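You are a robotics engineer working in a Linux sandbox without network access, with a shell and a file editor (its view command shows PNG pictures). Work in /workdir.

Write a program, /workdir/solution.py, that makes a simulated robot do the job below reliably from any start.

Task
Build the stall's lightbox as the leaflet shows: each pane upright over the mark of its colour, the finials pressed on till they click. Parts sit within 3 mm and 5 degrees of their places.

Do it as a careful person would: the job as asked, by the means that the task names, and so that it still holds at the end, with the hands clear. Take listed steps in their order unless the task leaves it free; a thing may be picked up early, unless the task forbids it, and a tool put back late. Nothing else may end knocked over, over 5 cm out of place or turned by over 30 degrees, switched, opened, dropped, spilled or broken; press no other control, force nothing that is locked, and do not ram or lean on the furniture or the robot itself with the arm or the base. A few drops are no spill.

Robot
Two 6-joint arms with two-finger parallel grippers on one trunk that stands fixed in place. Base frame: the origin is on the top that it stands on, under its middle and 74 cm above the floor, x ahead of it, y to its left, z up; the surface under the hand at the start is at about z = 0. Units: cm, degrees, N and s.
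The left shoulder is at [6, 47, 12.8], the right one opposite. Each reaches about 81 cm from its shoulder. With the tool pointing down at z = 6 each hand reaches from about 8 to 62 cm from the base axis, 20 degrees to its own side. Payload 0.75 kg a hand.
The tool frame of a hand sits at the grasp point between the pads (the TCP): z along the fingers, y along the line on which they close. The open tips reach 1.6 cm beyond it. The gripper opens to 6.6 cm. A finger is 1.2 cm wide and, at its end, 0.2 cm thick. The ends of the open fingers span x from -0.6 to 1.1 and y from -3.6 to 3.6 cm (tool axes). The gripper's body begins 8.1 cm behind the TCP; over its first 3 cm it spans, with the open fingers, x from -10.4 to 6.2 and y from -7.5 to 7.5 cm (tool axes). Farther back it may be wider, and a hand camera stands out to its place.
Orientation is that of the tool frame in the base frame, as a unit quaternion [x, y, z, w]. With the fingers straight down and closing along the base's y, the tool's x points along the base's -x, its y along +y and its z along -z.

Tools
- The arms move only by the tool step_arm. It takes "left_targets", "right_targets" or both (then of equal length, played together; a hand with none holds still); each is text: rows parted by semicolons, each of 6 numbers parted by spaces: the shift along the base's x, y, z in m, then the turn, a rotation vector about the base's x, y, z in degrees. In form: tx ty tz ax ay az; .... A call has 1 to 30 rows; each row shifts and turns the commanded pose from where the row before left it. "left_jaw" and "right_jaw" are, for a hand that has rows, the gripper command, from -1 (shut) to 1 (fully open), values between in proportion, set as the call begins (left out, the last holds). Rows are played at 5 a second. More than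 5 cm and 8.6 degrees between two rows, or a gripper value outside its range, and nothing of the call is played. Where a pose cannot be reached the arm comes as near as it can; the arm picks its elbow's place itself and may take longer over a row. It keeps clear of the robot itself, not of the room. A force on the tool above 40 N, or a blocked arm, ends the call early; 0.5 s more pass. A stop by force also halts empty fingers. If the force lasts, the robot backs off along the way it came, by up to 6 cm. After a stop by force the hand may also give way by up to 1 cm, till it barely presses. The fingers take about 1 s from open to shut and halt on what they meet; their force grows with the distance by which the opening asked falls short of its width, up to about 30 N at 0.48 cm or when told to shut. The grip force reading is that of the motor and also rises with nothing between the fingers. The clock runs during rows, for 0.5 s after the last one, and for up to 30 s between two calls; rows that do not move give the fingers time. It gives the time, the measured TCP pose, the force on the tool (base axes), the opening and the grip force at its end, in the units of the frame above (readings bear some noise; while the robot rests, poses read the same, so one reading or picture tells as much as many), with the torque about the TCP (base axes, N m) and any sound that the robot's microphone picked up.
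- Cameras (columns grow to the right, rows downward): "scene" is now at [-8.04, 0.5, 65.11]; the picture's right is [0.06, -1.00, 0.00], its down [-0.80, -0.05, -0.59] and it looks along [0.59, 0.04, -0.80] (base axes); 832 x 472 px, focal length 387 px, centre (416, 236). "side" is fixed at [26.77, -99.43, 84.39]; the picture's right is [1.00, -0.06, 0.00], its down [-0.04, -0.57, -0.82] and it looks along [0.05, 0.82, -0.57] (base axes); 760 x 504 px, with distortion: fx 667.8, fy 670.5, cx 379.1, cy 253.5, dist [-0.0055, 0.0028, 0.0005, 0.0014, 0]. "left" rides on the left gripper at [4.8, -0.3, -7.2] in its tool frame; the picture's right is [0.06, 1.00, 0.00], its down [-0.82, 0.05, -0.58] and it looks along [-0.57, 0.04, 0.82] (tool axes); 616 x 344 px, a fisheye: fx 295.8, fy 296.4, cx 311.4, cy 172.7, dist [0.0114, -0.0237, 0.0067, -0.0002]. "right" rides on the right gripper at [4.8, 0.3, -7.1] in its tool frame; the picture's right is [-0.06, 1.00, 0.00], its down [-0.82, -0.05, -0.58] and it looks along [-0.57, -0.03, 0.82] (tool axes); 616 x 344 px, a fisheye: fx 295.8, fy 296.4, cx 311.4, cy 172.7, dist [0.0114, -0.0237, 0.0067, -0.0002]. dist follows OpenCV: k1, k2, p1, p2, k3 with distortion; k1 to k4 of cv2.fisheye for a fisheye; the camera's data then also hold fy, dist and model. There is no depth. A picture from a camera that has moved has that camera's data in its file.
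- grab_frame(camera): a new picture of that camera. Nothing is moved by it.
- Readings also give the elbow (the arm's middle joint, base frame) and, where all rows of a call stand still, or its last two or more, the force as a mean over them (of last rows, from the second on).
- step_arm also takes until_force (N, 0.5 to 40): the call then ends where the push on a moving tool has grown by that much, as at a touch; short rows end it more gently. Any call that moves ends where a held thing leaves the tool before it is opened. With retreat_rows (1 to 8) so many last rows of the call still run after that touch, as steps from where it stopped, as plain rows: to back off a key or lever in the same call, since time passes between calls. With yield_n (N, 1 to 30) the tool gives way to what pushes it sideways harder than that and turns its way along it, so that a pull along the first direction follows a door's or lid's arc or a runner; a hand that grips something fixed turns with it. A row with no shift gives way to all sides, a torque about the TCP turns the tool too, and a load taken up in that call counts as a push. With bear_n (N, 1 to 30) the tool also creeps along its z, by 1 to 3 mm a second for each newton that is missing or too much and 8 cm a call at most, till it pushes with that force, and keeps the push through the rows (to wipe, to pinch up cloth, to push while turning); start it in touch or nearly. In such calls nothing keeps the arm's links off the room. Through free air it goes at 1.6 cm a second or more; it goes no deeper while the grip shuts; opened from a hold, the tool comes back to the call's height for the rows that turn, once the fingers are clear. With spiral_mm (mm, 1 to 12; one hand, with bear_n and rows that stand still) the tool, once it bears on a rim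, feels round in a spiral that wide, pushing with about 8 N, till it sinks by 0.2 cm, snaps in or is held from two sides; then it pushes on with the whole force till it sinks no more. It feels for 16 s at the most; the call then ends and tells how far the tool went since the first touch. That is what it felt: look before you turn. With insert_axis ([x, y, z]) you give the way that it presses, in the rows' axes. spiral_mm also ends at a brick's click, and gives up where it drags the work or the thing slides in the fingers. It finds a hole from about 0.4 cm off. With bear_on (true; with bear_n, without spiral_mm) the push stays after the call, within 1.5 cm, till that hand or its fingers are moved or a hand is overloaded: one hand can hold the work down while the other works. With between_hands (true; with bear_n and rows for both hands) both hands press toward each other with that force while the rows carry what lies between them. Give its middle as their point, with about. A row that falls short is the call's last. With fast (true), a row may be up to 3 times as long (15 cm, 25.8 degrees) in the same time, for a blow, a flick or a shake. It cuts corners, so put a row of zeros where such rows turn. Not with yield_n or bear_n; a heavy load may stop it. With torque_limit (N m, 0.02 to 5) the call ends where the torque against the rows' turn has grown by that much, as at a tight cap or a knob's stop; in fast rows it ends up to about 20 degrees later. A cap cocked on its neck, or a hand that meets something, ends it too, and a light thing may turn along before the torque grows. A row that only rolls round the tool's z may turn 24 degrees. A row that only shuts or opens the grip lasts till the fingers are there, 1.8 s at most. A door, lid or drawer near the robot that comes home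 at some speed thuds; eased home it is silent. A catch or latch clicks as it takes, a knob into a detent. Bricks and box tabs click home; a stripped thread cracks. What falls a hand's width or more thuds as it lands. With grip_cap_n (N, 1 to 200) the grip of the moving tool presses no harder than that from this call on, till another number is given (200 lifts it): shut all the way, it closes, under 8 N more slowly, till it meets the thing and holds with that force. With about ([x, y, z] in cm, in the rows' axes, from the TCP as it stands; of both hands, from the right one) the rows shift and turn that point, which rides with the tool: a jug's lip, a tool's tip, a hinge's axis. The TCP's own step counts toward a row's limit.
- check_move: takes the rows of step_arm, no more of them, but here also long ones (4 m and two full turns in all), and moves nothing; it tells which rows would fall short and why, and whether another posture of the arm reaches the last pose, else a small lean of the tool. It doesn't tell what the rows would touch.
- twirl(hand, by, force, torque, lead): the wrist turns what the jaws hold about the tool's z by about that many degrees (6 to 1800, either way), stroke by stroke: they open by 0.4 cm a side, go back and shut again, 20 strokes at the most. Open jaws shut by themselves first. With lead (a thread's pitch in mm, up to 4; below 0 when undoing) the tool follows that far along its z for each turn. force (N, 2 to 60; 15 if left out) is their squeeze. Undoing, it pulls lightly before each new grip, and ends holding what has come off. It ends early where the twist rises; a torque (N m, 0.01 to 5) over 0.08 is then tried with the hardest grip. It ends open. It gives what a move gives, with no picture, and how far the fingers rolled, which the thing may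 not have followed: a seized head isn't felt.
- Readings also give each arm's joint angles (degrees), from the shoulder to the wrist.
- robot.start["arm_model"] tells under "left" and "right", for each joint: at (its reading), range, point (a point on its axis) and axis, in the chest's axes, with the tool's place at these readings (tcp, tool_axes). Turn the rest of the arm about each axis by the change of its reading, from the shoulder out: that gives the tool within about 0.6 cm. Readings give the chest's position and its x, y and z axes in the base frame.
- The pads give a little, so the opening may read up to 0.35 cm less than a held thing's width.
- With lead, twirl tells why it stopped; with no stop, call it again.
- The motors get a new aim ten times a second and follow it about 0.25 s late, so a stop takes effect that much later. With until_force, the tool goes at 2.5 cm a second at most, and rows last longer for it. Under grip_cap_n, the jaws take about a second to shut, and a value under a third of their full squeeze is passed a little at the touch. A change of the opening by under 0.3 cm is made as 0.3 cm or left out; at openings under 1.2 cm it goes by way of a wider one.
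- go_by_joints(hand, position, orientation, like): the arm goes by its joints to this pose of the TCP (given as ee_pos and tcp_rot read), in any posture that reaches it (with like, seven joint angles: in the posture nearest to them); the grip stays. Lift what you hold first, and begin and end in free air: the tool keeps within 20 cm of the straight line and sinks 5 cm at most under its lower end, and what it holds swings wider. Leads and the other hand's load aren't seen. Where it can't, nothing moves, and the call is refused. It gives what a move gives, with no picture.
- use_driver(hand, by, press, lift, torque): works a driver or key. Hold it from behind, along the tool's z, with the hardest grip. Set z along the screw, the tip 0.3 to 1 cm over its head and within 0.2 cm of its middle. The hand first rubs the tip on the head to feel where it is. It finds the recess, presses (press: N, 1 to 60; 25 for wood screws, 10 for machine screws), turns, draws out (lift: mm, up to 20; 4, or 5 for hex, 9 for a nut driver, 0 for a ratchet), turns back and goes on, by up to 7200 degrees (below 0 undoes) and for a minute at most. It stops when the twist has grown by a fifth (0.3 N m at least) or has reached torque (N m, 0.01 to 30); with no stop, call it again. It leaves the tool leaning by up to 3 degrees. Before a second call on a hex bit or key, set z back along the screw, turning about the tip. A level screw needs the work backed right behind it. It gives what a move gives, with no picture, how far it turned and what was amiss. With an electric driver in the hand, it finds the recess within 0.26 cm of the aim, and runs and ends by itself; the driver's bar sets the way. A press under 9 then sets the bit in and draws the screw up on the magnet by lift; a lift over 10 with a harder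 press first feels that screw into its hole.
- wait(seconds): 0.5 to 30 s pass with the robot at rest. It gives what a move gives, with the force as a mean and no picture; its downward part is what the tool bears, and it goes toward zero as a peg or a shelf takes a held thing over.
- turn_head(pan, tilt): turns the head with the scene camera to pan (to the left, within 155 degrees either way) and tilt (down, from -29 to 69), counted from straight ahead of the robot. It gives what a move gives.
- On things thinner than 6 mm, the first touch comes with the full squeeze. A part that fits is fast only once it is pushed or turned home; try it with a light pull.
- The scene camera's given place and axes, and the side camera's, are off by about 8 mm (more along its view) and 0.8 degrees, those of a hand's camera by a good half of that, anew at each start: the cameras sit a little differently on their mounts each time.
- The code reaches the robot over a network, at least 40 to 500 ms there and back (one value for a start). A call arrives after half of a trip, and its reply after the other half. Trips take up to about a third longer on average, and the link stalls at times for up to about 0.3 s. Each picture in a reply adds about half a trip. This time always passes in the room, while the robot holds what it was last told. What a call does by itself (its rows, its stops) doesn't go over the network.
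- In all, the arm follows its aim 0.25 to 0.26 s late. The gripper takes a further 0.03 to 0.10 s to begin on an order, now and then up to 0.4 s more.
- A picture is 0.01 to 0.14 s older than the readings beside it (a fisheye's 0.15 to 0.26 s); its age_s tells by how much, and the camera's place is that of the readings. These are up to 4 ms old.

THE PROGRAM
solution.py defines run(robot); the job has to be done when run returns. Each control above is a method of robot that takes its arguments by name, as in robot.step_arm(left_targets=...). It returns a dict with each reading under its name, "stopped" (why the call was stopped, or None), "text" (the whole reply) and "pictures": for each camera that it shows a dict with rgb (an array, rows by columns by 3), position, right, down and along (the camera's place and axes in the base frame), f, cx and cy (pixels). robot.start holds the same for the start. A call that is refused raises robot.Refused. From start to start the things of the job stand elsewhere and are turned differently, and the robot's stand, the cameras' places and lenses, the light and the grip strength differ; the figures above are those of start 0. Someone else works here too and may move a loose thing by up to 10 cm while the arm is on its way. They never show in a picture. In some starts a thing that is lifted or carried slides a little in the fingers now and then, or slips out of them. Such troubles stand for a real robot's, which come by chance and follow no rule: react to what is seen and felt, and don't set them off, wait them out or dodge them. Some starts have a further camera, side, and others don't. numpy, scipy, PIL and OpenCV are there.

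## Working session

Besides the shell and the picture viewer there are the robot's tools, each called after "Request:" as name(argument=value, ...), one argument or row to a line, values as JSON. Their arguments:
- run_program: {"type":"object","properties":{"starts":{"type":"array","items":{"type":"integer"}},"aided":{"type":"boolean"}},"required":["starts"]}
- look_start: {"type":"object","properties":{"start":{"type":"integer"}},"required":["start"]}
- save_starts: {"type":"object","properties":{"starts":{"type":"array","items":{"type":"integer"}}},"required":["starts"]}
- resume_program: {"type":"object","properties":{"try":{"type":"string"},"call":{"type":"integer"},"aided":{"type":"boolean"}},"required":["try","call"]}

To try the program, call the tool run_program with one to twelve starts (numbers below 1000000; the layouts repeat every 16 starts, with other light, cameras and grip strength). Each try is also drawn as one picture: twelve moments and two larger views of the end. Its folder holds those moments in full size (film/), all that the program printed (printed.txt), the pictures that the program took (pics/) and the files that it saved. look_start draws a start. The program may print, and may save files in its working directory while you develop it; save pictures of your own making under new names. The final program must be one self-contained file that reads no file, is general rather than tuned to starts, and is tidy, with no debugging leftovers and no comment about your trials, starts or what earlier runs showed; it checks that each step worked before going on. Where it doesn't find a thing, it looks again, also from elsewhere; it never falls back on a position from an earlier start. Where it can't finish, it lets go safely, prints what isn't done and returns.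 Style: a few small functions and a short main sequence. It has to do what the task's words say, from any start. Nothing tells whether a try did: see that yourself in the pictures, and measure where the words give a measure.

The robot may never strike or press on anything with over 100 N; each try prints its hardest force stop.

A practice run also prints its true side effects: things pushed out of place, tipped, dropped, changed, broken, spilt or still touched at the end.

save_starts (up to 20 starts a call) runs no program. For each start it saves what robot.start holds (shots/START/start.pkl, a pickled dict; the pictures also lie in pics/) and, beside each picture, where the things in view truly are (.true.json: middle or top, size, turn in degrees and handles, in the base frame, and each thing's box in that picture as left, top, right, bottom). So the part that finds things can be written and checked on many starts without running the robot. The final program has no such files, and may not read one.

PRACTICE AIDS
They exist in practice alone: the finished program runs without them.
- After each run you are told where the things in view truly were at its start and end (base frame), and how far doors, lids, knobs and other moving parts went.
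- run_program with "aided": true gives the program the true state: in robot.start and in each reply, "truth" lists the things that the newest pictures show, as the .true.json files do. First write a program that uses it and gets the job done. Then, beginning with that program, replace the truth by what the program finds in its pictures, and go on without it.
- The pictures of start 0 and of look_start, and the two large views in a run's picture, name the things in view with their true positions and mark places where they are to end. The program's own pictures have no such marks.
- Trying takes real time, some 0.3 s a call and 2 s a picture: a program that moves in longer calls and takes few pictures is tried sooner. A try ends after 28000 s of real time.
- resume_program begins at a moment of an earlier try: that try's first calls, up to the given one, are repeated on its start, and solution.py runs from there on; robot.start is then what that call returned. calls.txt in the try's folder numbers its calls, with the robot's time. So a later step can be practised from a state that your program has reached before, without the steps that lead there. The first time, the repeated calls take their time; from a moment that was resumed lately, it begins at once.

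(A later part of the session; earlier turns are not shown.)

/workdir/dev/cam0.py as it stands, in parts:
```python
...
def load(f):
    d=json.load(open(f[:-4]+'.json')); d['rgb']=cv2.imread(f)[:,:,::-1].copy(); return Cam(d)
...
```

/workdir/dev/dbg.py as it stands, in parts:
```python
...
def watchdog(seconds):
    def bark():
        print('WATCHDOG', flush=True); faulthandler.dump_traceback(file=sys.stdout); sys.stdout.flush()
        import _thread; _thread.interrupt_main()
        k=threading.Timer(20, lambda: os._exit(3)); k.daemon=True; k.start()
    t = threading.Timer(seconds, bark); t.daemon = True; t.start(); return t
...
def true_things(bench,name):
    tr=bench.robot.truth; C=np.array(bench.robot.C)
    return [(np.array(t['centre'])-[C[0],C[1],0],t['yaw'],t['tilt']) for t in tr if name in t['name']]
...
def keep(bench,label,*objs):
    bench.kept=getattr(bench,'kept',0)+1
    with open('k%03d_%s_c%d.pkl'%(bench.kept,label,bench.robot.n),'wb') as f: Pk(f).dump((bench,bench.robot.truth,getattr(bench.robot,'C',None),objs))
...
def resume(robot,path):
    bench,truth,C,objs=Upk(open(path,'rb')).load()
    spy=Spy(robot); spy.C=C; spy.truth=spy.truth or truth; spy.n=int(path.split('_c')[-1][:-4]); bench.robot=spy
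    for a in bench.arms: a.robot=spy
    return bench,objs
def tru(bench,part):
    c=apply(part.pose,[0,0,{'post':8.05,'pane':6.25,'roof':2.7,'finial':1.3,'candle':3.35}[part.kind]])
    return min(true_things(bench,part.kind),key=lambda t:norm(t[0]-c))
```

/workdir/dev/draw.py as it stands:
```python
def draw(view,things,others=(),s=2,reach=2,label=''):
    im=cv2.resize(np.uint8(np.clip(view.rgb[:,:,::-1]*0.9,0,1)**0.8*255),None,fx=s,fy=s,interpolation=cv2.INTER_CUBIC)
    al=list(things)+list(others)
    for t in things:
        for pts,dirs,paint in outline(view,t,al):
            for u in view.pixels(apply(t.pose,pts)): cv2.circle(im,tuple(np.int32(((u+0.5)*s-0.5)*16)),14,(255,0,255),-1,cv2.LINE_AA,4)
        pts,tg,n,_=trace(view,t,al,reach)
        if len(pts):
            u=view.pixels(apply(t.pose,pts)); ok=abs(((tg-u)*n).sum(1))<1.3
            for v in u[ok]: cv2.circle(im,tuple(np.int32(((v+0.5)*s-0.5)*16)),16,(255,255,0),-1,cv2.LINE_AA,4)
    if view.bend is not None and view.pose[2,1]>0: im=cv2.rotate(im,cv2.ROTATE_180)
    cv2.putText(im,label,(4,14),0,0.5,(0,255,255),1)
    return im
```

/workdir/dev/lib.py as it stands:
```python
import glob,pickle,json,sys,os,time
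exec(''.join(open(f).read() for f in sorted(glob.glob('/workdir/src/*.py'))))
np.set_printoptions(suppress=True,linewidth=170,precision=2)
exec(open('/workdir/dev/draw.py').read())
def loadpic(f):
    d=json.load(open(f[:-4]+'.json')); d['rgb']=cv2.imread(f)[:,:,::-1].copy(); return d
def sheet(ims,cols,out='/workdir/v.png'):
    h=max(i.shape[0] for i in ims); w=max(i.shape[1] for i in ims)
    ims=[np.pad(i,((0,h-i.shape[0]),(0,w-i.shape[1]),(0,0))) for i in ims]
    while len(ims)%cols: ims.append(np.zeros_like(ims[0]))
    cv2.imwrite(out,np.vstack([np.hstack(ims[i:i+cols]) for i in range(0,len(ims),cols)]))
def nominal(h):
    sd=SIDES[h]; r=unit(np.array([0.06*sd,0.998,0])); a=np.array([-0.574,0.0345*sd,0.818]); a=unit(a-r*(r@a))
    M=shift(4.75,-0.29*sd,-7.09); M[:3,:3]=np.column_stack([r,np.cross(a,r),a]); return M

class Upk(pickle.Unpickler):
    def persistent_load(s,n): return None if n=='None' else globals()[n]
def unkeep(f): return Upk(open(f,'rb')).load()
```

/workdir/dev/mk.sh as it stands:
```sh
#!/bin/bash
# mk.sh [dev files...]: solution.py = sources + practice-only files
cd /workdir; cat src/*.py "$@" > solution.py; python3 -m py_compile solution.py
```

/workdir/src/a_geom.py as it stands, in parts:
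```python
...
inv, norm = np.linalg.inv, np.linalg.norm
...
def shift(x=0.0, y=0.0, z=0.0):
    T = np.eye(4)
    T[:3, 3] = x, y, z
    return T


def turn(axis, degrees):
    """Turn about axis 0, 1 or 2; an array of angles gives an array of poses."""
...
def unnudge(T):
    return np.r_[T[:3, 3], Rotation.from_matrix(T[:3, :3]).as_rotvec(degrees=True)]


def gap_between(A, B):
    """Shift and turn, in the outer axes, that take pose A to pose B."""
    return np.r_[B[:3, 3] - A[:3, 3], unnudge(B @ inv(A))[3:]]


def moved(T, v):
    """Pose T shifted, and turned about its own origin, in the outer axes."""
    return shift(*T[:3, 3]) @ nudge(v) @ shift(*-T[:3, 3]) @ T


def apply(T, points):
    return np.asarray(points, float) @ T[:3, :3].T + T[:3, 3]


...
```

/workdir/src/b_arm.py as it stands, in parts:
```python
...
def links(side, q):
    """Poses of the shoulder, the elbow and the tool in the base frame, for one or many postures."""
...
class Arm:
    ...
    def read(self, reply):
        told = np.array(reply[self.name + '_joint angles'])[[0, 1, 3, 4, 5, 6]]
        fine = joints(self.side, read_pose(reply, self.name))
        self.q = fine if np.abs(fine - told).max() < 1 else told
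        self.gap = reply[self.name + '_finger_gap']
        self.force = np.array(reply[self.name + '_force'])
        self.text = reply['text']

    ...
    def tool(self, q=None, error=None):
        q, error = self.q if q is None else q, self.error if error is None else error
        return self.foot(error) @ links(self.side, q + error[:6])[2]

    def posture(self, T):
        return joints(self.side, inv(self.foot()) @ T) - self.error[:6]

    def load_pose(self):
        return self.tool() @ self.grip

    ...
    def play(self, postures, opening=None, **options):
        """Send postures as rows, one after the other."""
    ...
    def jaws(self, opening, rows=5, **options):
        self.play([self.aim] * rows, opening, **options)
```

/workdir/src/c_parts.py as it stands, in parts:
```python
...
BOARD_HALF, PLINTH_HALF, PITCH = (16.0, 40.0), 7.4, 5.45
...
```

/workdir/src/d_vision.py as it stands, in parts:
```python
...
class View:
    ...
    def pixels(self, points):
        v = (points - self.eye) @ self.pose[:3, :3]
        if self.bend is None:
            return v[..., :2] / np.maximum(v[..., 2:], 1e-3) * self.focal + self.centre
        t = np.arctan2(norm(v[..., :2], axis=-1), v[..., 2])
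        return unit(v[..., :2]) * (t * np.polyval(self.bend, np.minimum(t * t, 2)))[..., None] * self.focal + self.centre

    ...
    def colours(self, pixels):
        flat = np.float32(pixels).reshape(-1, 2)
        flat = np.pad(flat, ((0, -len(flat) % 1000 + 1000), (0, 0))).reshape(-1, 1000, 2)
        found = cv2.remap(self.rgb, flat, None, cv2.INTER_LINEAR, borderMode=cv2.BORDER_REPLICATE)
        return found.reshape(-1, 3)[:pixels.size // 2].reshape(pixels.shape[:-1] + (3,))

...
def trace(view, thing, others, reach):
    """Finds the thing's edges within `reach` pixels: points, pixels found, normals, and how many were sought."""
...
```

View /workdir/v.png

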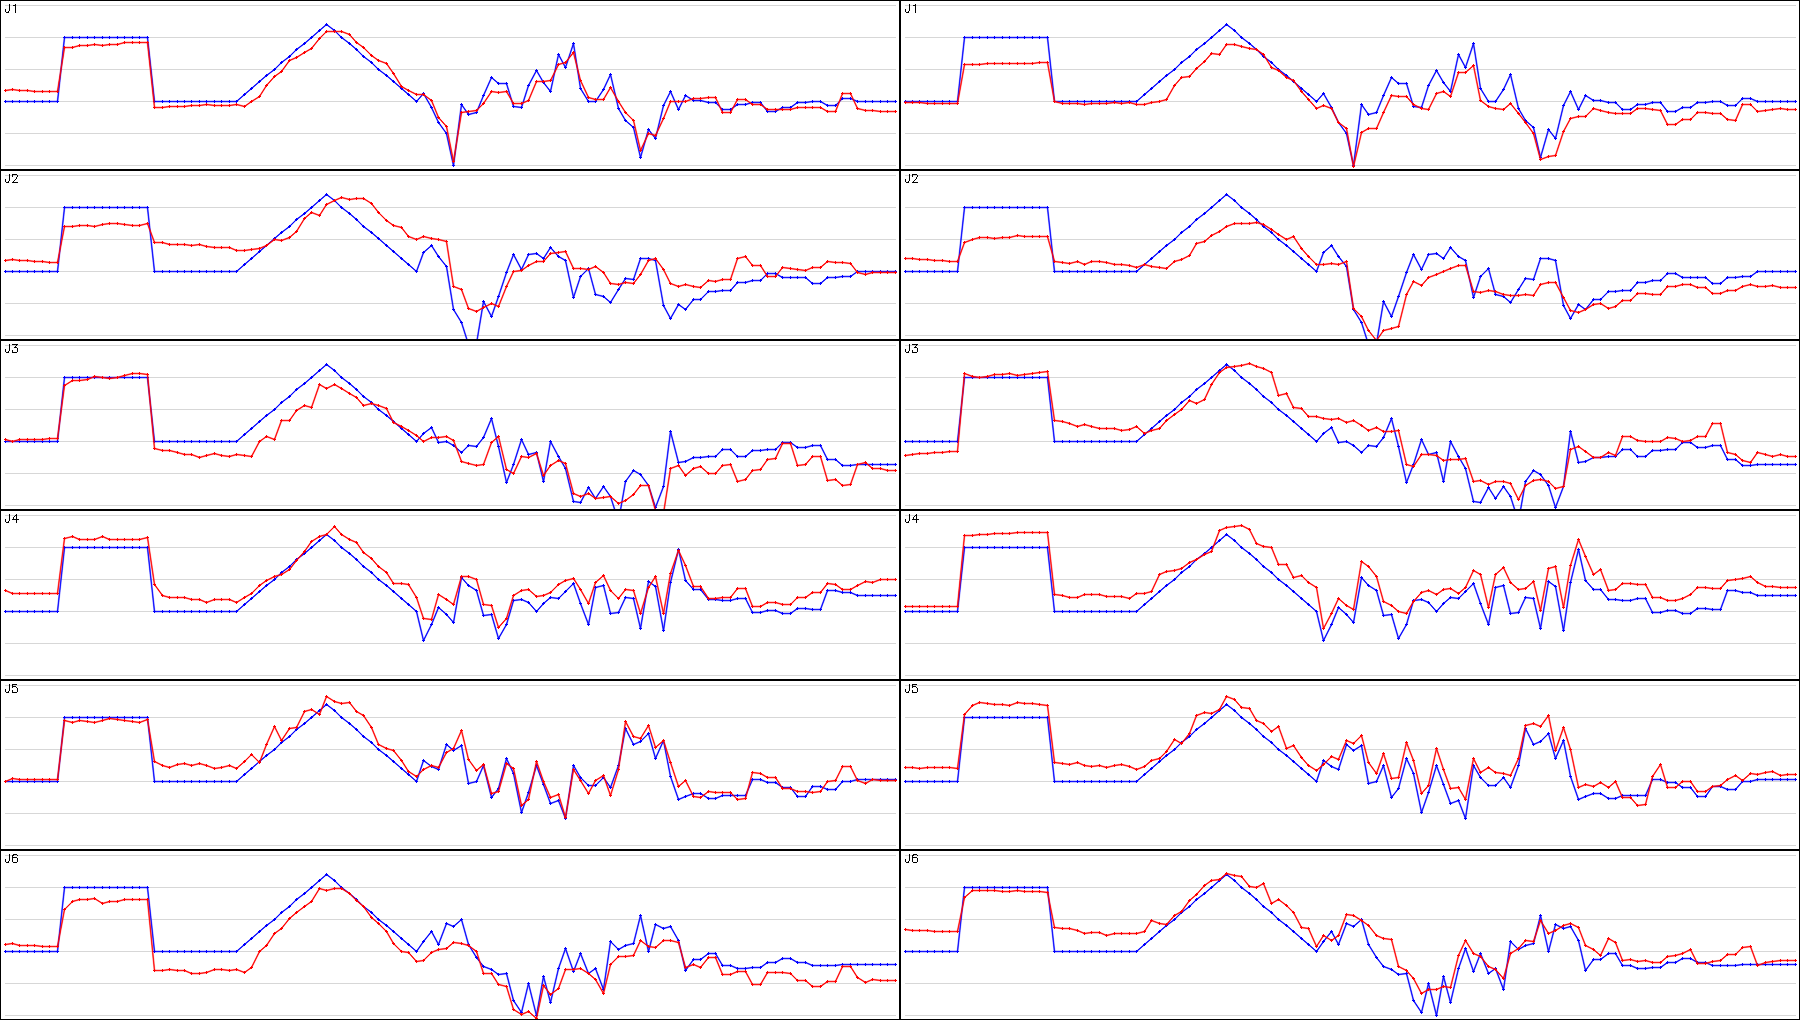

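```bash
cd /workdir; cat > dev/t14.py <<'E'
exec(open('/workdir/dev/lib.py').read())
D=[pickle.load(open('runs/010_start%d/id.pkl'%s,'rb')) for s in (0,5)]
base,log=D[0]
for n in list(range(4,12))+list(range(18,24))+list(range(30,57)):
    l=log[n]; print(n,l[1][0][-1][0]-base[0][0]+0,l[2][0]-l[1][0][-1],gap_between(links(1,l[1][0][-1])[2],links(1,l[2][0])[2]),l[3][0])
def sim(p,A,Q,T,model):
    b,d,ki,soft=p; I=b; out=[]
    for k in range(1,len(A)):
        I+=ki*(A[k-1]-Q[k-1])*(T[k]-T[k-1])
        e=A[k]+I-Q[k-1]; out.append(Q[k-1]+e-np.clip(e,-d,d)*(1-soft)-Q[k])
    return np.array(out)
for base,log in D:
  for a in (0,1):
    s=''
    for j in range(6):
        A=np.array([l[1][a][-1][j] for l in log[:92]]); Q=np.array([l[2][a][j] for l in log[:92]]); T=[l[0] for l in log]
        r=min((least_squares(sim,[b,d,0,0.1],args=(A,Q,T,0)) for b in (-.4,0,.4) for d in (.2,.6)),key=lambda r:r.cost)
        s+='J%d %s %.2f | '%(j+1,r.x,r.fun.std())
    print(s)
E
python3 dev/t14.py | cut -c1-260
```

```text
4 0.0 [0.31 0.3  0.06 0.56 0.04 0.16] [-0.21 -0.37 -0.3  -0.19  0.66 -0.27] [ 1.5 -0.6  0. ]
5 0.0 [0.3  0.29 0.05 0.56 0.05 0.14] [-0.21 -0.36 -0.29 -0.19  0.66 -0.27] [ 1.1 -1.3  0.6]
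6 0.0 [0.3  0.26 0.09 0.56 0.05 0.15] [-0.22 -0.35 -0.29 -0.19  0.66 -0.27] [ 1.  -1.3  0.5]
7 0.0 [0.28 0.25 0.08 0.56 0.06 0.13] [-0.22 -0.34 -0.28 -0.19  0.66 -0.27] [-0.1 -1.6  0.2]
8 2.0 [-0.33 -0.6  -0.27  0.27 -0.11 -0.71] [ 0.06  0.15  0.58 -0.7  -0.5  -0.41] [ 0.5 -0.7  0.2]
9 2.0 [-0.33 -0.6  -0.12  0.33 -0.16 -0.45] [ 0.03  0.15  0.49 -0.73 -0.39 -0.18] [-0.8  0.4  0.8]
10 2.0 [-0.28 -0.57 -0.12  0.23 -0.1  -0.4 ] [ 0.02  0.15  0.47 -0.61 -0.39 -0.17] [ 0.9 -0.3  0. ]
11 2.0 [-0.28 -0.57 -0.07  0.23 -0.14 -0.4 ] [ 0.02  0.15  0.45 -0.61 -0.39 -0.17] [-0.7  0.9  0.7]
18 2.0 [-0.16 -0.57  0.12  0.22 -0.16 -0.38] [-0.06  0.12  0.34 -0.48 -0.27 -0.27] [0.3 0.  0.7]
19 2.0 [-0.18 -0.52  0.07  0.3  -0.09 -0.4 ] [-0.07  0.11  0.32 -0.48 -0.16 -0.27] [-0.5 -0.3 -0.2]
20 0.0 [-0.22  0.89 -0.24  0.82  0.6  -0.61] [ 0.   -0.16 -0.62  0.42  1.47 -0.39] [-0.1 -1.1 -1.7]
21 0.0 [-0.2   0.88 -0.31  0.5   0.48 -0.61] [ 0.1  -0.12 -0.54  0.53  1.11 -0.37] [-0.6 -0.2 -1.1]
22 0.0 [-0.17  0.84 -0.3   0.42  0.43 -0.59] [ 0.11 -0.12 -0.51  0.53  1.   -0.37] [ 0.2  0.6 -0.8]
23 0.0 [-0.17  0.83 -0.36  0.42  0.5  -0.6 ] [ 0.1  -0.11 -0.47  0.53  1.   -0.37] [0.2 0.2 0. ]
30 0.0 [-0.14  0.74 -0.49  0.35  0.48 -0.6 ] [ 0.11 -0.12 -0.32  0.42  0.77 -0.39] [ 0.2 -0.6 -0.7]
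31 0.0 [-0.11  0.65 -0.41  0.27  0.41 -0.57] [ 0.1  -0.1  -0.29  0.42  0.66 -0.39] [ 1.3 -0.9 -0.1]
32 0.20000000000000284 [-0.38  0.44 -0.65  0.23  0.41 -0.86] [ 0.22  0.07  0.01  0.23  0.31 -0.38] [ 0.3  0.2 -0.8]
33 0.3999999999999986 [-0.41  0.27 -0.9   0.14  0.43 -0.91] [ 0.25  0.12  0.29  0.04 -0.04 -0.38] [0.5 0.  1.2]
34 0.6000000000000014 [-0.47  0.1  -0.6   0.2  -0.02 -0.62] [ 0.29  0.11  0.27 -0.31 -0.25 -0.16] [ 0.4 -1.7  0.6]
35 0.7999999999999972 [-0.33 -0.01 -0.66  0.14  0.35 -0.62] [ 0.14  0.13  0.36 -0.15 -0.12 -0.21] [-0.6  1.4 -1.2]
36 1.0 [-0.24 -0.01 -0.94  0.09  0.69 -0.45] [ 0.08  0.13  0.5  -0.14 -0.11 -0.06] [-0.1  1.8  0.1]
37 1.2000000000000028 [-0.27 -0.25 -0.54 -0.06  0.06 -0.48] [ 0.17  0.14  0.5  -0.33 -0.57 -0.17] [ 0.1 -0.7  1.4]
38 1.3999999999999986 [-0.15 -0.34 -0.76 -0.1   0.24 -0.38] [ 0.1   0.1   0.68 -0.43 -0.68 -0.14] [-0.9 -0.4  1. ]
39 1.6000000000000014 [-0.23 -0.36 -0.64 -0.01  0.08 -0.39] [ 0.13  0.11  0.63 -0.53 -0.66 -0.12] [0.7 0.8 0.4]
40 1.7999999999999972 [-0.28 -0.16 -0.7   0.05  0.37 -0.4 ] [ 0.12  0.14  0.49 -0.29 -0.3  -0.05] [0.8 0.6 1.4]
41 2.0 [-0.36 -0.18 -0.94  0.16  0.24 -0.45] [ 0.21  0.08  0.65 -0.63 -0.5  -0.06] [-0.1  0.3  0.5]
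42 2.200000000000003 [-0.24 -0.45 -0.43  0.14 -0.12 -0.24] [ 0.11  0.07  0.57 -0.74 -0.61 -0.04] [ 0.6 -0.3  1. ]
43 2.3999999999999986 [-0.23 -0.32 -0.76 -0.    0.23 -0.5 ] [ 0.14  0.1   0.65 -0.49 -0.58 -0.2 ] [ 0.8 -0.9  1.5]
44 2.200000000000003 [-0.04 -0.01 -0.44  0.44  0.28 -0.25] [-0.07 -0.1   0.21 -0.37  0.2  -0.21] [ 0.6 -1.2  0.5]
45 2.0 [ 0.17  0.29 -0.35  0.4   0.41 -0.05] [-0.15 -0.21 -0.06 -0.03  0.53 -0.2 ] [-0.3 -0.5  0.8]
46 1.7999999999999972 [ 0.26  0.42 -0.32  0.44  0.66  0.  ] [-0.25 -0.23 -0.19  0.2   0.85 -0.2 ] [-1.2  1.3 -1.6]
47 1.6000000000000014 [ 0.23  0.67 -0.24  0.53  0.56 -0.02] [-0.2  -0.29 -0.41  0.3   1.08 -0.22] [-1.3  0.9 -1. ]
48 1.3999999999999986 [ 0.28  0.87 -0.3   0.44  0.65 -0.  ] [-0.17 -0.33 -0.53  0.51  1.19 -0.22] [-0.8  0.  -1.1]
49 1.2000000000000028 [ 0.23  0.91 -0.04  0.46  0.47 -0.16] [-0.14 -0.31 -0.7   0.63  1.28 -0.36] [ 0.  -0.2 -1.6]
50 1.0 [ 0.25  0.83  0.1   0.39  0.14 -0.13] [-0.09 -0.35 -0.7   0.5   1.04 -0.41] [ 1.1 -1.  -1.6]
51 0.7999999999999972 [ 0.36  0.77  0.23  0.39  0.22 -0.18] [-0.19 -0.37 -0.74  0.6   1.16 -0.55] [ 0.1 -1.   0. ]
52 0.6000000000000014 [ 0.26  0.81 -0.02  0.27  0.36 -0.36] [-0.1  -0.29 -0.63  0.69  1.03 -0.58] [-0.1  0.3 -1. ]
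53 0.3999999999999986 [ 0.06  0.97  0.05  0.47  0.24 -0.43] [-0.   -0.28 -0.79  0.64  1.25 -0.5 ] [-0.1 -0.5 -0.5]
54 0.20000000000000284 [ 0.14  0.88  0.12  0.64  0.1  -0.25] [-0.06 -0.38 -0.77  0.36  1.24 -0.48] [ 0.4  0.5 -1.6]
55 0.0 [ 0.2   0.99  0.18  0.43  0.13 -0.34] [-0.03 -0.37 -0.88  0.68  1.24 -0.58] [ 0.  -0.7 -1.3]
56 0.24190893444534822 [-0.04  0.5  -0.25  0.66 -0.27 -0.62] [ 0.09 -0.35 -0.25 -0.27  0.44 -0.75] [-0.3 -0.9  0.9]
J1 [-0.04  0.28 -0.    0.05] 0.08 | J2 [ 0.16  0.72 -0.01  0.07] 0.10 | J3 [-0.28  0.45 -0.    0.05] 0.15 | J4 [0.37 0.45 0.   0.51] 0.10 | J5 [0.22 0.37 0.01 0.42] 0.19 | J6 [-0.35  0.51 -0.    0.32] 0.15 | 
J1 [-0.75  0.27  0.01  0.02] 0.08 | J2 [-0.23  0.64  0.01  0.07] 0.09 | J3 [0.49 0.55 0.   0.14] 0.13 | J4 [0.56 0.33 0.   0.35] 0.12 | J5 [ 0.42  0.13  0.01 -0.01] 0.13 | J6 [-0.23  0.5   0.03  0.19] 0.15 | 
J1 [-0.03  0.37  0.    0.06] 0.09 | J2 [0.33 0.7  0.01 0.07] 0.10 | J3 [-0.32  0.83  0.01  0.29] 0.16 | J4 [0.46 0.29 0.   0.32] 0.11 | J5 [ 0.17  0.1   0.   -0.69] 0.15 | J6 [-0.29  0.55 -0.    0.26] 0.14 | 
J1 [-0.43  0.38  0.    0.11] 0.09 | J2 [-0.32  0.64  0.    0.08] 0.08 | J3 [0.22 0.54 0.01 0.08] 0.11 | J4 [ 0.3   0.23 -0.01  0.18] 0.13 | J5 [ 0.32  0.16 -0.    0.29] 0.13 | J6 [ 0.26  0.4  -0.    0.17] 0.16 | 
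```

```bash
cd /workdir; cat > dev/e6.py <<'E'
FRICTION=np.array([0.3,0.65,0.5,0.22,0.15,0.33])
def creep(arm,T,learn=0.6,step=0.35,hold=0):
    start=arm.tool(); v=gap_between(start,T); n=max(2,int(np.ceil(max(norm(v[:3])/step,norm(v[3:])/2))))
    qs=np.array([arm.posture(moved(start,v*i/n)) for i in range(n+1)])
    way=np.clip(np.diff(qs,axis=0)*n/0.12,-1,1)
    arm.play(np.repeat(qs[1:]+arm.bias+arm.friction*way,[1]*(n-1)+[1+hold],axis=0))
    miss=qs[-1]-arm.q
    arm.bias=arm.bias+learn*miss; arm.friction=np.clip(arm.friction+0.2*learn*miss*way[-1],0.5*FRICTION,1.6*FRICTION)
def run(robot):
    watchdog(500)
    bench,_=resume(robot,'/workdir/runs/008_start0/k005_insp_c44.pkl'); L,R=bench.arms; post=L.held
    goal=shift(PITCH,PITCH,2.4)@turn(2,90); bias=np.array([-.2,.08,0]); rng=np.random.default_rng(0)
    L.bias=L.aim-L.q; L.friction=FRICTION.copy()
    def to(P,**k): creep(L,P@inv(L.grip),**k); return gap_between(L.load_pose(),P)
    E=[]
    for k in range(14):
        P=shift(*rng.normal(0,0.12,2),3.2)@goal
        e=[to(P),to(P),to(shift(z=-0.8)@P)]; E.append(e)
    E=np.array(E)[2:]; print('rms',np.sqrt((E**2).mean(0)),'\nmean',E.mean(0),L.friction)
    for trial in range(6):
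        wrong=rng.normal(0,0.07,2); t=L.robot.t
        to(shift(z=2.2)@goal)
        for k in range(14):
            off=wrong-bias[:2]+0.055*np.sqrt(k)*np.array([np.cos(2.4*k),np.sin(2.4*k)])
            P=shift(*off,1.75)@goal
            for _ in range(3):
                e=to(P)
                if norm(e[:2])<0.06: break
            e2=to(shift(z=-0.9)@P,learn=0); z=L.load_pose()[2,3]-2.4
            print('  ',k,'at',(L.load_pose()[:2,3]-PITCH+bias[:2]),'z %.2f'%z,tru(bench,post),L.force)
            if z<1.15: break
        to(shift(*(L.load_pose()[:2,3]-PITCH),-0.5)@goal,learn=0); print('trial',trial,k,L.robot.t-t,unnudge(inv(goal)@L.load_pose()),tru(bench,post))
        if trial<5: to(shift(z=2.4)@L.load_pose(),learn=0)
    to(L.load_pose(),learn=0); L.jaws(3.5,6); print('released',tru(bench,post)); G=L.tool(); L.held=None
    creep(L,G@shift(z=-5)); print('away',tru(bench,post)); keep(bench,'seated',post,G)
    creep(L,G); L.jaws(0,6); print('regrip',tru(bench,post),L.gap)
    for d in ((0.5,0),(1,0),(1.5,0),(0,0),(-1,0),(-1.5,0),(0,0),(0,1),(0,1.5),(0,0)):
        creep(L,shift(*d)@G,learn=0); print(d,gap_between(G,L.tool()),tru(bench,post),L.force,true_things(bench,'plinth'))
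E
dev/mk.sh dev/draw.py dev/dbg.py dev/e6.py
```

```text
(no output)
```

Request:
resume_program(
  try="008_start0",
  call=44,
  aided=true,
)

```text
start 0: the program ran to its end; ended at 242 s after 97 calls; force stops 0; side effects: sl post3 is still touched; picture: runs/011_start0/film.png
truly, at the start (base frame, cm): green lightbox pane middle [46.5, -30.5, 7.1], turned -90.0 degrees; orange lightbox pane middle [35.0, -30.5, 7.1], turned -90.0 degrees; yellow lightbox pane middle [35.0, -17.0, 7.1], turned -90.0 degrees; pink lightbox pane middle [46.5, -17.0, 7.1], turned -90.0 degrees; grooved post middle [45.3, 35.0, 9.0], turned -180.0 degrees; grooved post middle [45.3, 29.0, 9.0], turned 90.0 degrees; grooved post middle [45.3, 23.0, 9.0], turned -180.0 degrees; grooved post middle [45.3, 17.0, 9.0], turned 90.0 degrees; battery candle middle [24.9, -13.4, 4.2], turned -102.0 degrees; lightbox roof middle [32.4, 33.0, 3.5], turned 78.0 degrees; brass finial middle [30.4, -8.9, 1.6], turned 132.0 degrees; brass finial middle [22.4, 9.6, 1.6], turned 58.0 degrees; brass finial middle [28.8, -21.8, 1.6], turned 16.0 degrees; brass finial middle [30.0, -27.1, 1.6], turned -136.0 degrees; lightbox plinth middle [36.8, 2.0, 2.8], turned -90.0 degrees; lightbox board middle [36.8, 2.0, 1.5], turned -90.0 degrees
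truly, at the end (base frame, cm): green lightbox pane middle [46.5, -30.5, 7.1], turned -90.0 degrees; orange lightbox pane middle [35.0, -30.5, 7.1], turned -90.0 degrees; yellow lightbox pane middle [35.0, -17.0, 7.1], turned -90.0 degrees; pink lightbox pane middle [46.5, -17.0, 7.1], turned -90.0 degrees; grooved post middle [45.3, 35.0, 9.0], turned -180.0 degrees; grooved post middle [45.3, 29.0, 9.0], turned 90.0 degrees; grooved post middle [45.3, 23.0, 9.0], turned -180.0 degrees; grooved post middle [42.2, 7.5, 10.3], turned 90.0 degrees; battery candle middle [24.9, -13.4, 4.2], turned -102.0 degrees; lightbox roof middle [32.4, 33.0, 3.5], turned 78.0 degrees; brass finial middle [30.4, -8.9, 1.6], turned 132.0 degrees; brass finial middle [22.4, 9.6, 1.6], turned 58.0 degrees; brass finial middle [28.8, -21.8, 1.6], turned 16.0 degrees; brass finial middle [30.0, -27.1, 1.6], turned -136.0 degrees; lightbox plinth middle [36.8, 2.0, 2.8], turned -90.0 degrees; lightbox board middle [36.8, 2.0, 1.5], turned -90.0 degrees
4]
trial 0 0 8.900000000000006 [-0.1  -0.23 -0.17 -0.18  0.09 -0.06] (array([ 5.4,  5.5, 10.3]), 90.0, 0)
   0 at [ 0.05 -0.08] z 0.96 (array([ 5.5,  5.5, 11.4]), 90.0, 0) [ 1.6 -1.1  1.1]
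trial 1 0 8.800000000000011 [-0.19 -0.28 -0.2  -0.3   0.45  0.  ] (array([ 5.5,  5.5, 10.3]), 90.0, 0)
   0 at [0.07 0.02] z 0.99 (array([ 5.4,  5.5, 11.4]), 90.0, 0) [ 0.2 -1.6  1.1]
trial 2 0 7.5 [-0.11 -0.41 -0.19 -0.32  0.11  0.05] (array([ 5.6,  5.5, 10.3]), 90.0, 0)
   0 at [0.09 0.  ] z 0.83 (array([ 5.5,  5.5, 11.3]), 90.0, 0) [ 1.2 -0.6  0.9]
trial 3 0 8.599999999999994 [-0.1  -0.35 -0.2  -0.07 -0.1   0.19] (array([ 5.5,  5.5, 10.3]), 90.0, 0)
   0 at [0.12 0.02] z 0.89 (array([ 5.5,  5.6, 11.3]), 90.0, 0) [0.2 0.8 1.1]
trial 4 0 8.5 [-0.22 -0.53 -0.22 -0.43  0.35  0.13] (array([ 5.6,  5.5, 10.3]), 90.0, 1)
   0 at [ 0.29 -0.08] z 0.97 (array([ 5.6,  5.5, 11.4]), 90.0, 1) [ 3.1 -3.6  0.3]
trial 5 0 8.900000000000006 [-0.21 -0.58 -0.2  -0.33  0.2  -0.09] (array([ 5.7,  5.4, 10.3]), 90.0, 1)
released (array([ 5.5,  5.5, 10.3]), 90.0, 0)
away (array([ 5.5,  5.5, 10.3]), 90.0, 0)
regrip (array([ 5.5,  5.5, 10.3]), 90.0, 0) 1.68
(0.5, 0) [0.48 0.07 0.02 0.22 0.21 0.02] (array([ 5.7,  5.5, 10.3]), 90.0, 2) [-3.1  3.1  2. ] [(array([0. , 0. , 2.8]), -90.0, 0)]
(1, 0) [ 0.78  0.    0.01  0.35  0.2  -0.08] (array([ 5.9,  5.4, 10.3]), 90.0, 3) [-5.8  5.2  3.2] [(array([0. , 0. , 2.8]), -90.0, 0)]
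(1.5, 0) [ 0.86 -0.14  0.01  0.78  0.66 -0.6 ] (array([ 6. ,  5.3, 10.3]), 90.0, 4) [-9.8  7.4  2.8] [(array([0. , 0. , 2.8]), -90.0, 0)]
(0, 0) [ 0.47  0.06  0.1   0.38 -0.24 -0.18] (array([ 5.7,  5.5, 10.4]), 90.0, 2) [ 4.2 -3.9  0.2] [(array([0. , 0. , 2.8]), -90.0, 0)]
(-1, 0) [-0.42  0.22  0.2   0.14 -0.46 -0.08] (array([ 5.1,  5.6, 10.4]), 90.0, 3) [ 3.2 -2.7  0.4] [(array([0. , 0. , 2.8]), -90.0, 0)]
(-1.5, 0) [-0.61  0.28  0.2   0.01 -0.45  0.02] (array([ 5. ,  5.6, 10.4]), 90.0, 4) [ 6.3 -3.6  0.8] [(array([0. , 0. , 2.8]), -90.0, 0)]
(0, 0) [-0.01  0.1   0.03  0.02 -0.   -0.11] (array([ 5.4,  5.5, 10.3]), 90.0, 1) [-3.3  3.2  2.2] [(array([0. , 0. , 2.8]), -90.0, 0)]
(0, 1) [-0.21  0.42  0.11 -0.51 -0.24 -0.41] (array([ 5.3,  5.7, 10.4]), 90.0, 2) [ 3.6 -6.7 -0.4] [(array([0. , 0. , 2.8]), -90.0, 0)]
(0, 1.5) [-0.39  0.72  0.26 -0.88 -0.36 -0.92] (array([ 5.1,  5.9, 10.5]), 89.0, 4) [ 2.9 -7.8 -0.4] [(array([0. , 0. , 2.8]), -90.0, 0)]
(0, 0) [ 0.03  0.09  0.05  0.38 -0.   -0.17] (array([ 5.4,  5.5, 10.3]), 90.0, 1) [-3.7  4.1  1.9] [(array([0. , 0. , 2.8]), -90.0, 0)]
```

```bash
cd /workdir; head -n -12 runs/011_start0/printed.txt | cut -c1-170
```

```text
rms [[0.08 0.11 0.16 0.22 0.21 0.15]
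 [0.09 0.08 0.12 0.13 0.19 0.13]
 [0.1  0.09 0.1  0.15 0.19 0.16]] 
mean [[-0.01 -0.05  0.03 -0.09 -0.07  0.03]
 [-0.    0.03  0.01  0.03  0.01  0.05]
 [-0.01  0.01  0.    0.03  0.04 -0.06]] [0.35 0.73 0.31 0.14 0.07 0.17]
   0 at [-0.05  0.03] z 0.98 (array([ 5.4,  5.5, 11.4]), 90.0, 1) [-0.1 -1.3  1.4]
trial 0 0 8.900000000000006 [-0.1  -0.23 -0.17 -0.18  0.09 -0.06] (array([ 5.4,  5.5, 10.3]), 90.0, 0)
   0 at [ 0.05 -0.08] z 0.96 (array([ 5.5,  5.5, 11.4]), 90.0, 0) [ 1.6 -1.1  1.1]
trial 1 0 8.800000000000011 [-0.19 -0.28 -0.2  -0.3   0.45  0.  ] (array([ 5.5,  5.5, 10.3]), 90.0, 0)
   0 at [0.07 0.02] z 0.99 (array([ 5.4,  5.5, 11.4]), 90.0, 0) [ 0.2 -1.6  1.1]
trial 2 0 7.5 [-0.11 -0.41 -0.19 -0.32  0.11  0.05] (array([ 5.6,  5.5, 10.3]), 90.0, 0)
   0 at [0.09 0.  ] z 0.83 (array([ 5.5,  5.5, 11.3]), 90.0, 0) [ 1.2 -0.6  0.9]
trial 3 0 8.599999999999994 [-0.1  -0.35 -0.2  -0.07 -0.1   0.19] (array([ 5.5,  5.5, 10.3]), 90.0, 0)
   0 at [0.12 0.02] z 0.89 (array([ 5.5,  5.6, 11.3]), 90.0, 0) [0.2 0.8 1.1]
trial 4 0 8.5 [-0.22 -0.53 -0.22 -0.43  0.35  0.13] (array([ 5.6,  5.5, 10.3]), 90.0, 1)
   0 at [ 0.29 -0.08] z 0.97 (array([ 5.6,  5.5, 11.4]), 90.0, 1) [ 3.1 -3.6  0.3]
trial 5 0 8.900000000000006 [-0.21 -0.58 -0.2  -0.33  0.2  -0.09] (array([ 5.7,  5.4, 10.3]), 90.0, 1)
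released (array([ 5.5,  5.5, 10.3]), 90.0, 0)
```

```bash
cd /workdir; cat > dev/t15.py <<'E'
exec(open('/workdir/dev/lib.py').read())
ims=[]
for f,foot in (('k003_post_c24',(8.5,15,0.92)),('k004_insp_c42',(5.25,5.3,5.27)),('k005_insp_c44',(5.25,5.3,5.27))):
  for gam in (1,1.5,2.2):
    bench,truth,C,(v,)=unkeep('runs/008_start0/%s.pkl'%f)
    post=min([p for p in bench.parts if p.kind=='post'],key=lambda p:p.pose[1,3]); post.pose=shift(*foot)@turn(2,90)
    if gam==1:
        u=v.pixels(apply(post.pose,[0,0,1.0 if 'insp' in f else 14.8])).astype(int); c=v.rgb[max(0,u[1]-35):u[1]+35,u[0]-35:u[0]+35]
        ims.append(cv2.resize(np.uint8(np.clip(c[:,:,::-1],0,1)**0.6*255),None,fx=7,fy=7,interpolation=cv2.INTER_CUBIC))
    out=[]
    for t in (post,bench.plinth):
        pts,tg,n,_=trace(v,t,[],3)
        if not len(pts): continue
        P=apply(t.pose,pts); u=v.pixels(P); st=np.arange(-4,4.01,0.25)
        prof=v.colours(tg[:,None]+st[:,None]*n[:,None])**gam; sl=norm(gaussian_filter1d(prof,3.2,axis=1,order=1),axis=2)[:,8:-8]
        m=((tg-u)*n).sum(1)+st[8:-8][sl.argmax(1)]
        side=n[:,0]>0.7; other=n[:,0]<-0.7
        out.append('%.2f %.2f -> %.2f px (1px=%.3f)'%(np.median(m[side]),np.median(m[other]),(np.median(m[side])+np.median(m[other]))/2,norm(P-v.eye,axis=1).mean()/296))
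    print(f,gam,out)
sheet(ims,3)
E
python3 dev/t15.py
```

```text
k003_post_c24 1 ['-0.04 -0.45 -> -0.25 px (1px=0.056)', '2.07 -2.10 -> -0.01 px (1px=0.096)']
k003_post_c24 1.5 ['0.10 -0.20 -> -0.05 px (1px=0.056)', '1.96 -1.92 -> 0.02 px (1px=0.096)']
k003_post_c24 2.2 ['0.27 -0.23 -> 0.02 px (1px=0.056)', '1.86 -1.90 -> -0.02 px (1px=0.096)']
k004_insp_c42 1 ['-0.74 -1.22 -> -0.98 px (1px=0.083)', '-0.17 -0.20 -> -0.18 px (1px=0.083)']
k004_insp_c42 1.5 ['-0.35 -0.73 -> -0.54 px (1px=0.083)', '0.07 -0.01 -> 0.03 px (1px=0.083)']
k004_insp_c42 2.2 ['0.28 -0.45 -> -0.09 px (1px=0.083)', '0.31 0.12 -> 0.21 px (1px=0.083)']
k005_insp_c44 1 ['0.63 -1.97 -> -0.67 px (1px=0.064)', '-0.13 -0.15 -> -0.14 px (1px=0.064)']
k005_insp_c44 1.5 ['1.05 -1.63 -> -0.29 px (1px=0.064)', '0.08 0.01 -> 0.05 px (1px=0.064)']
k005_insp_c44 2.2 ['1.31 -1.37 -> -0.03 px (1px=0.064)', '0.32 0.31 -> 0.31 px (1px=0.064)']
```

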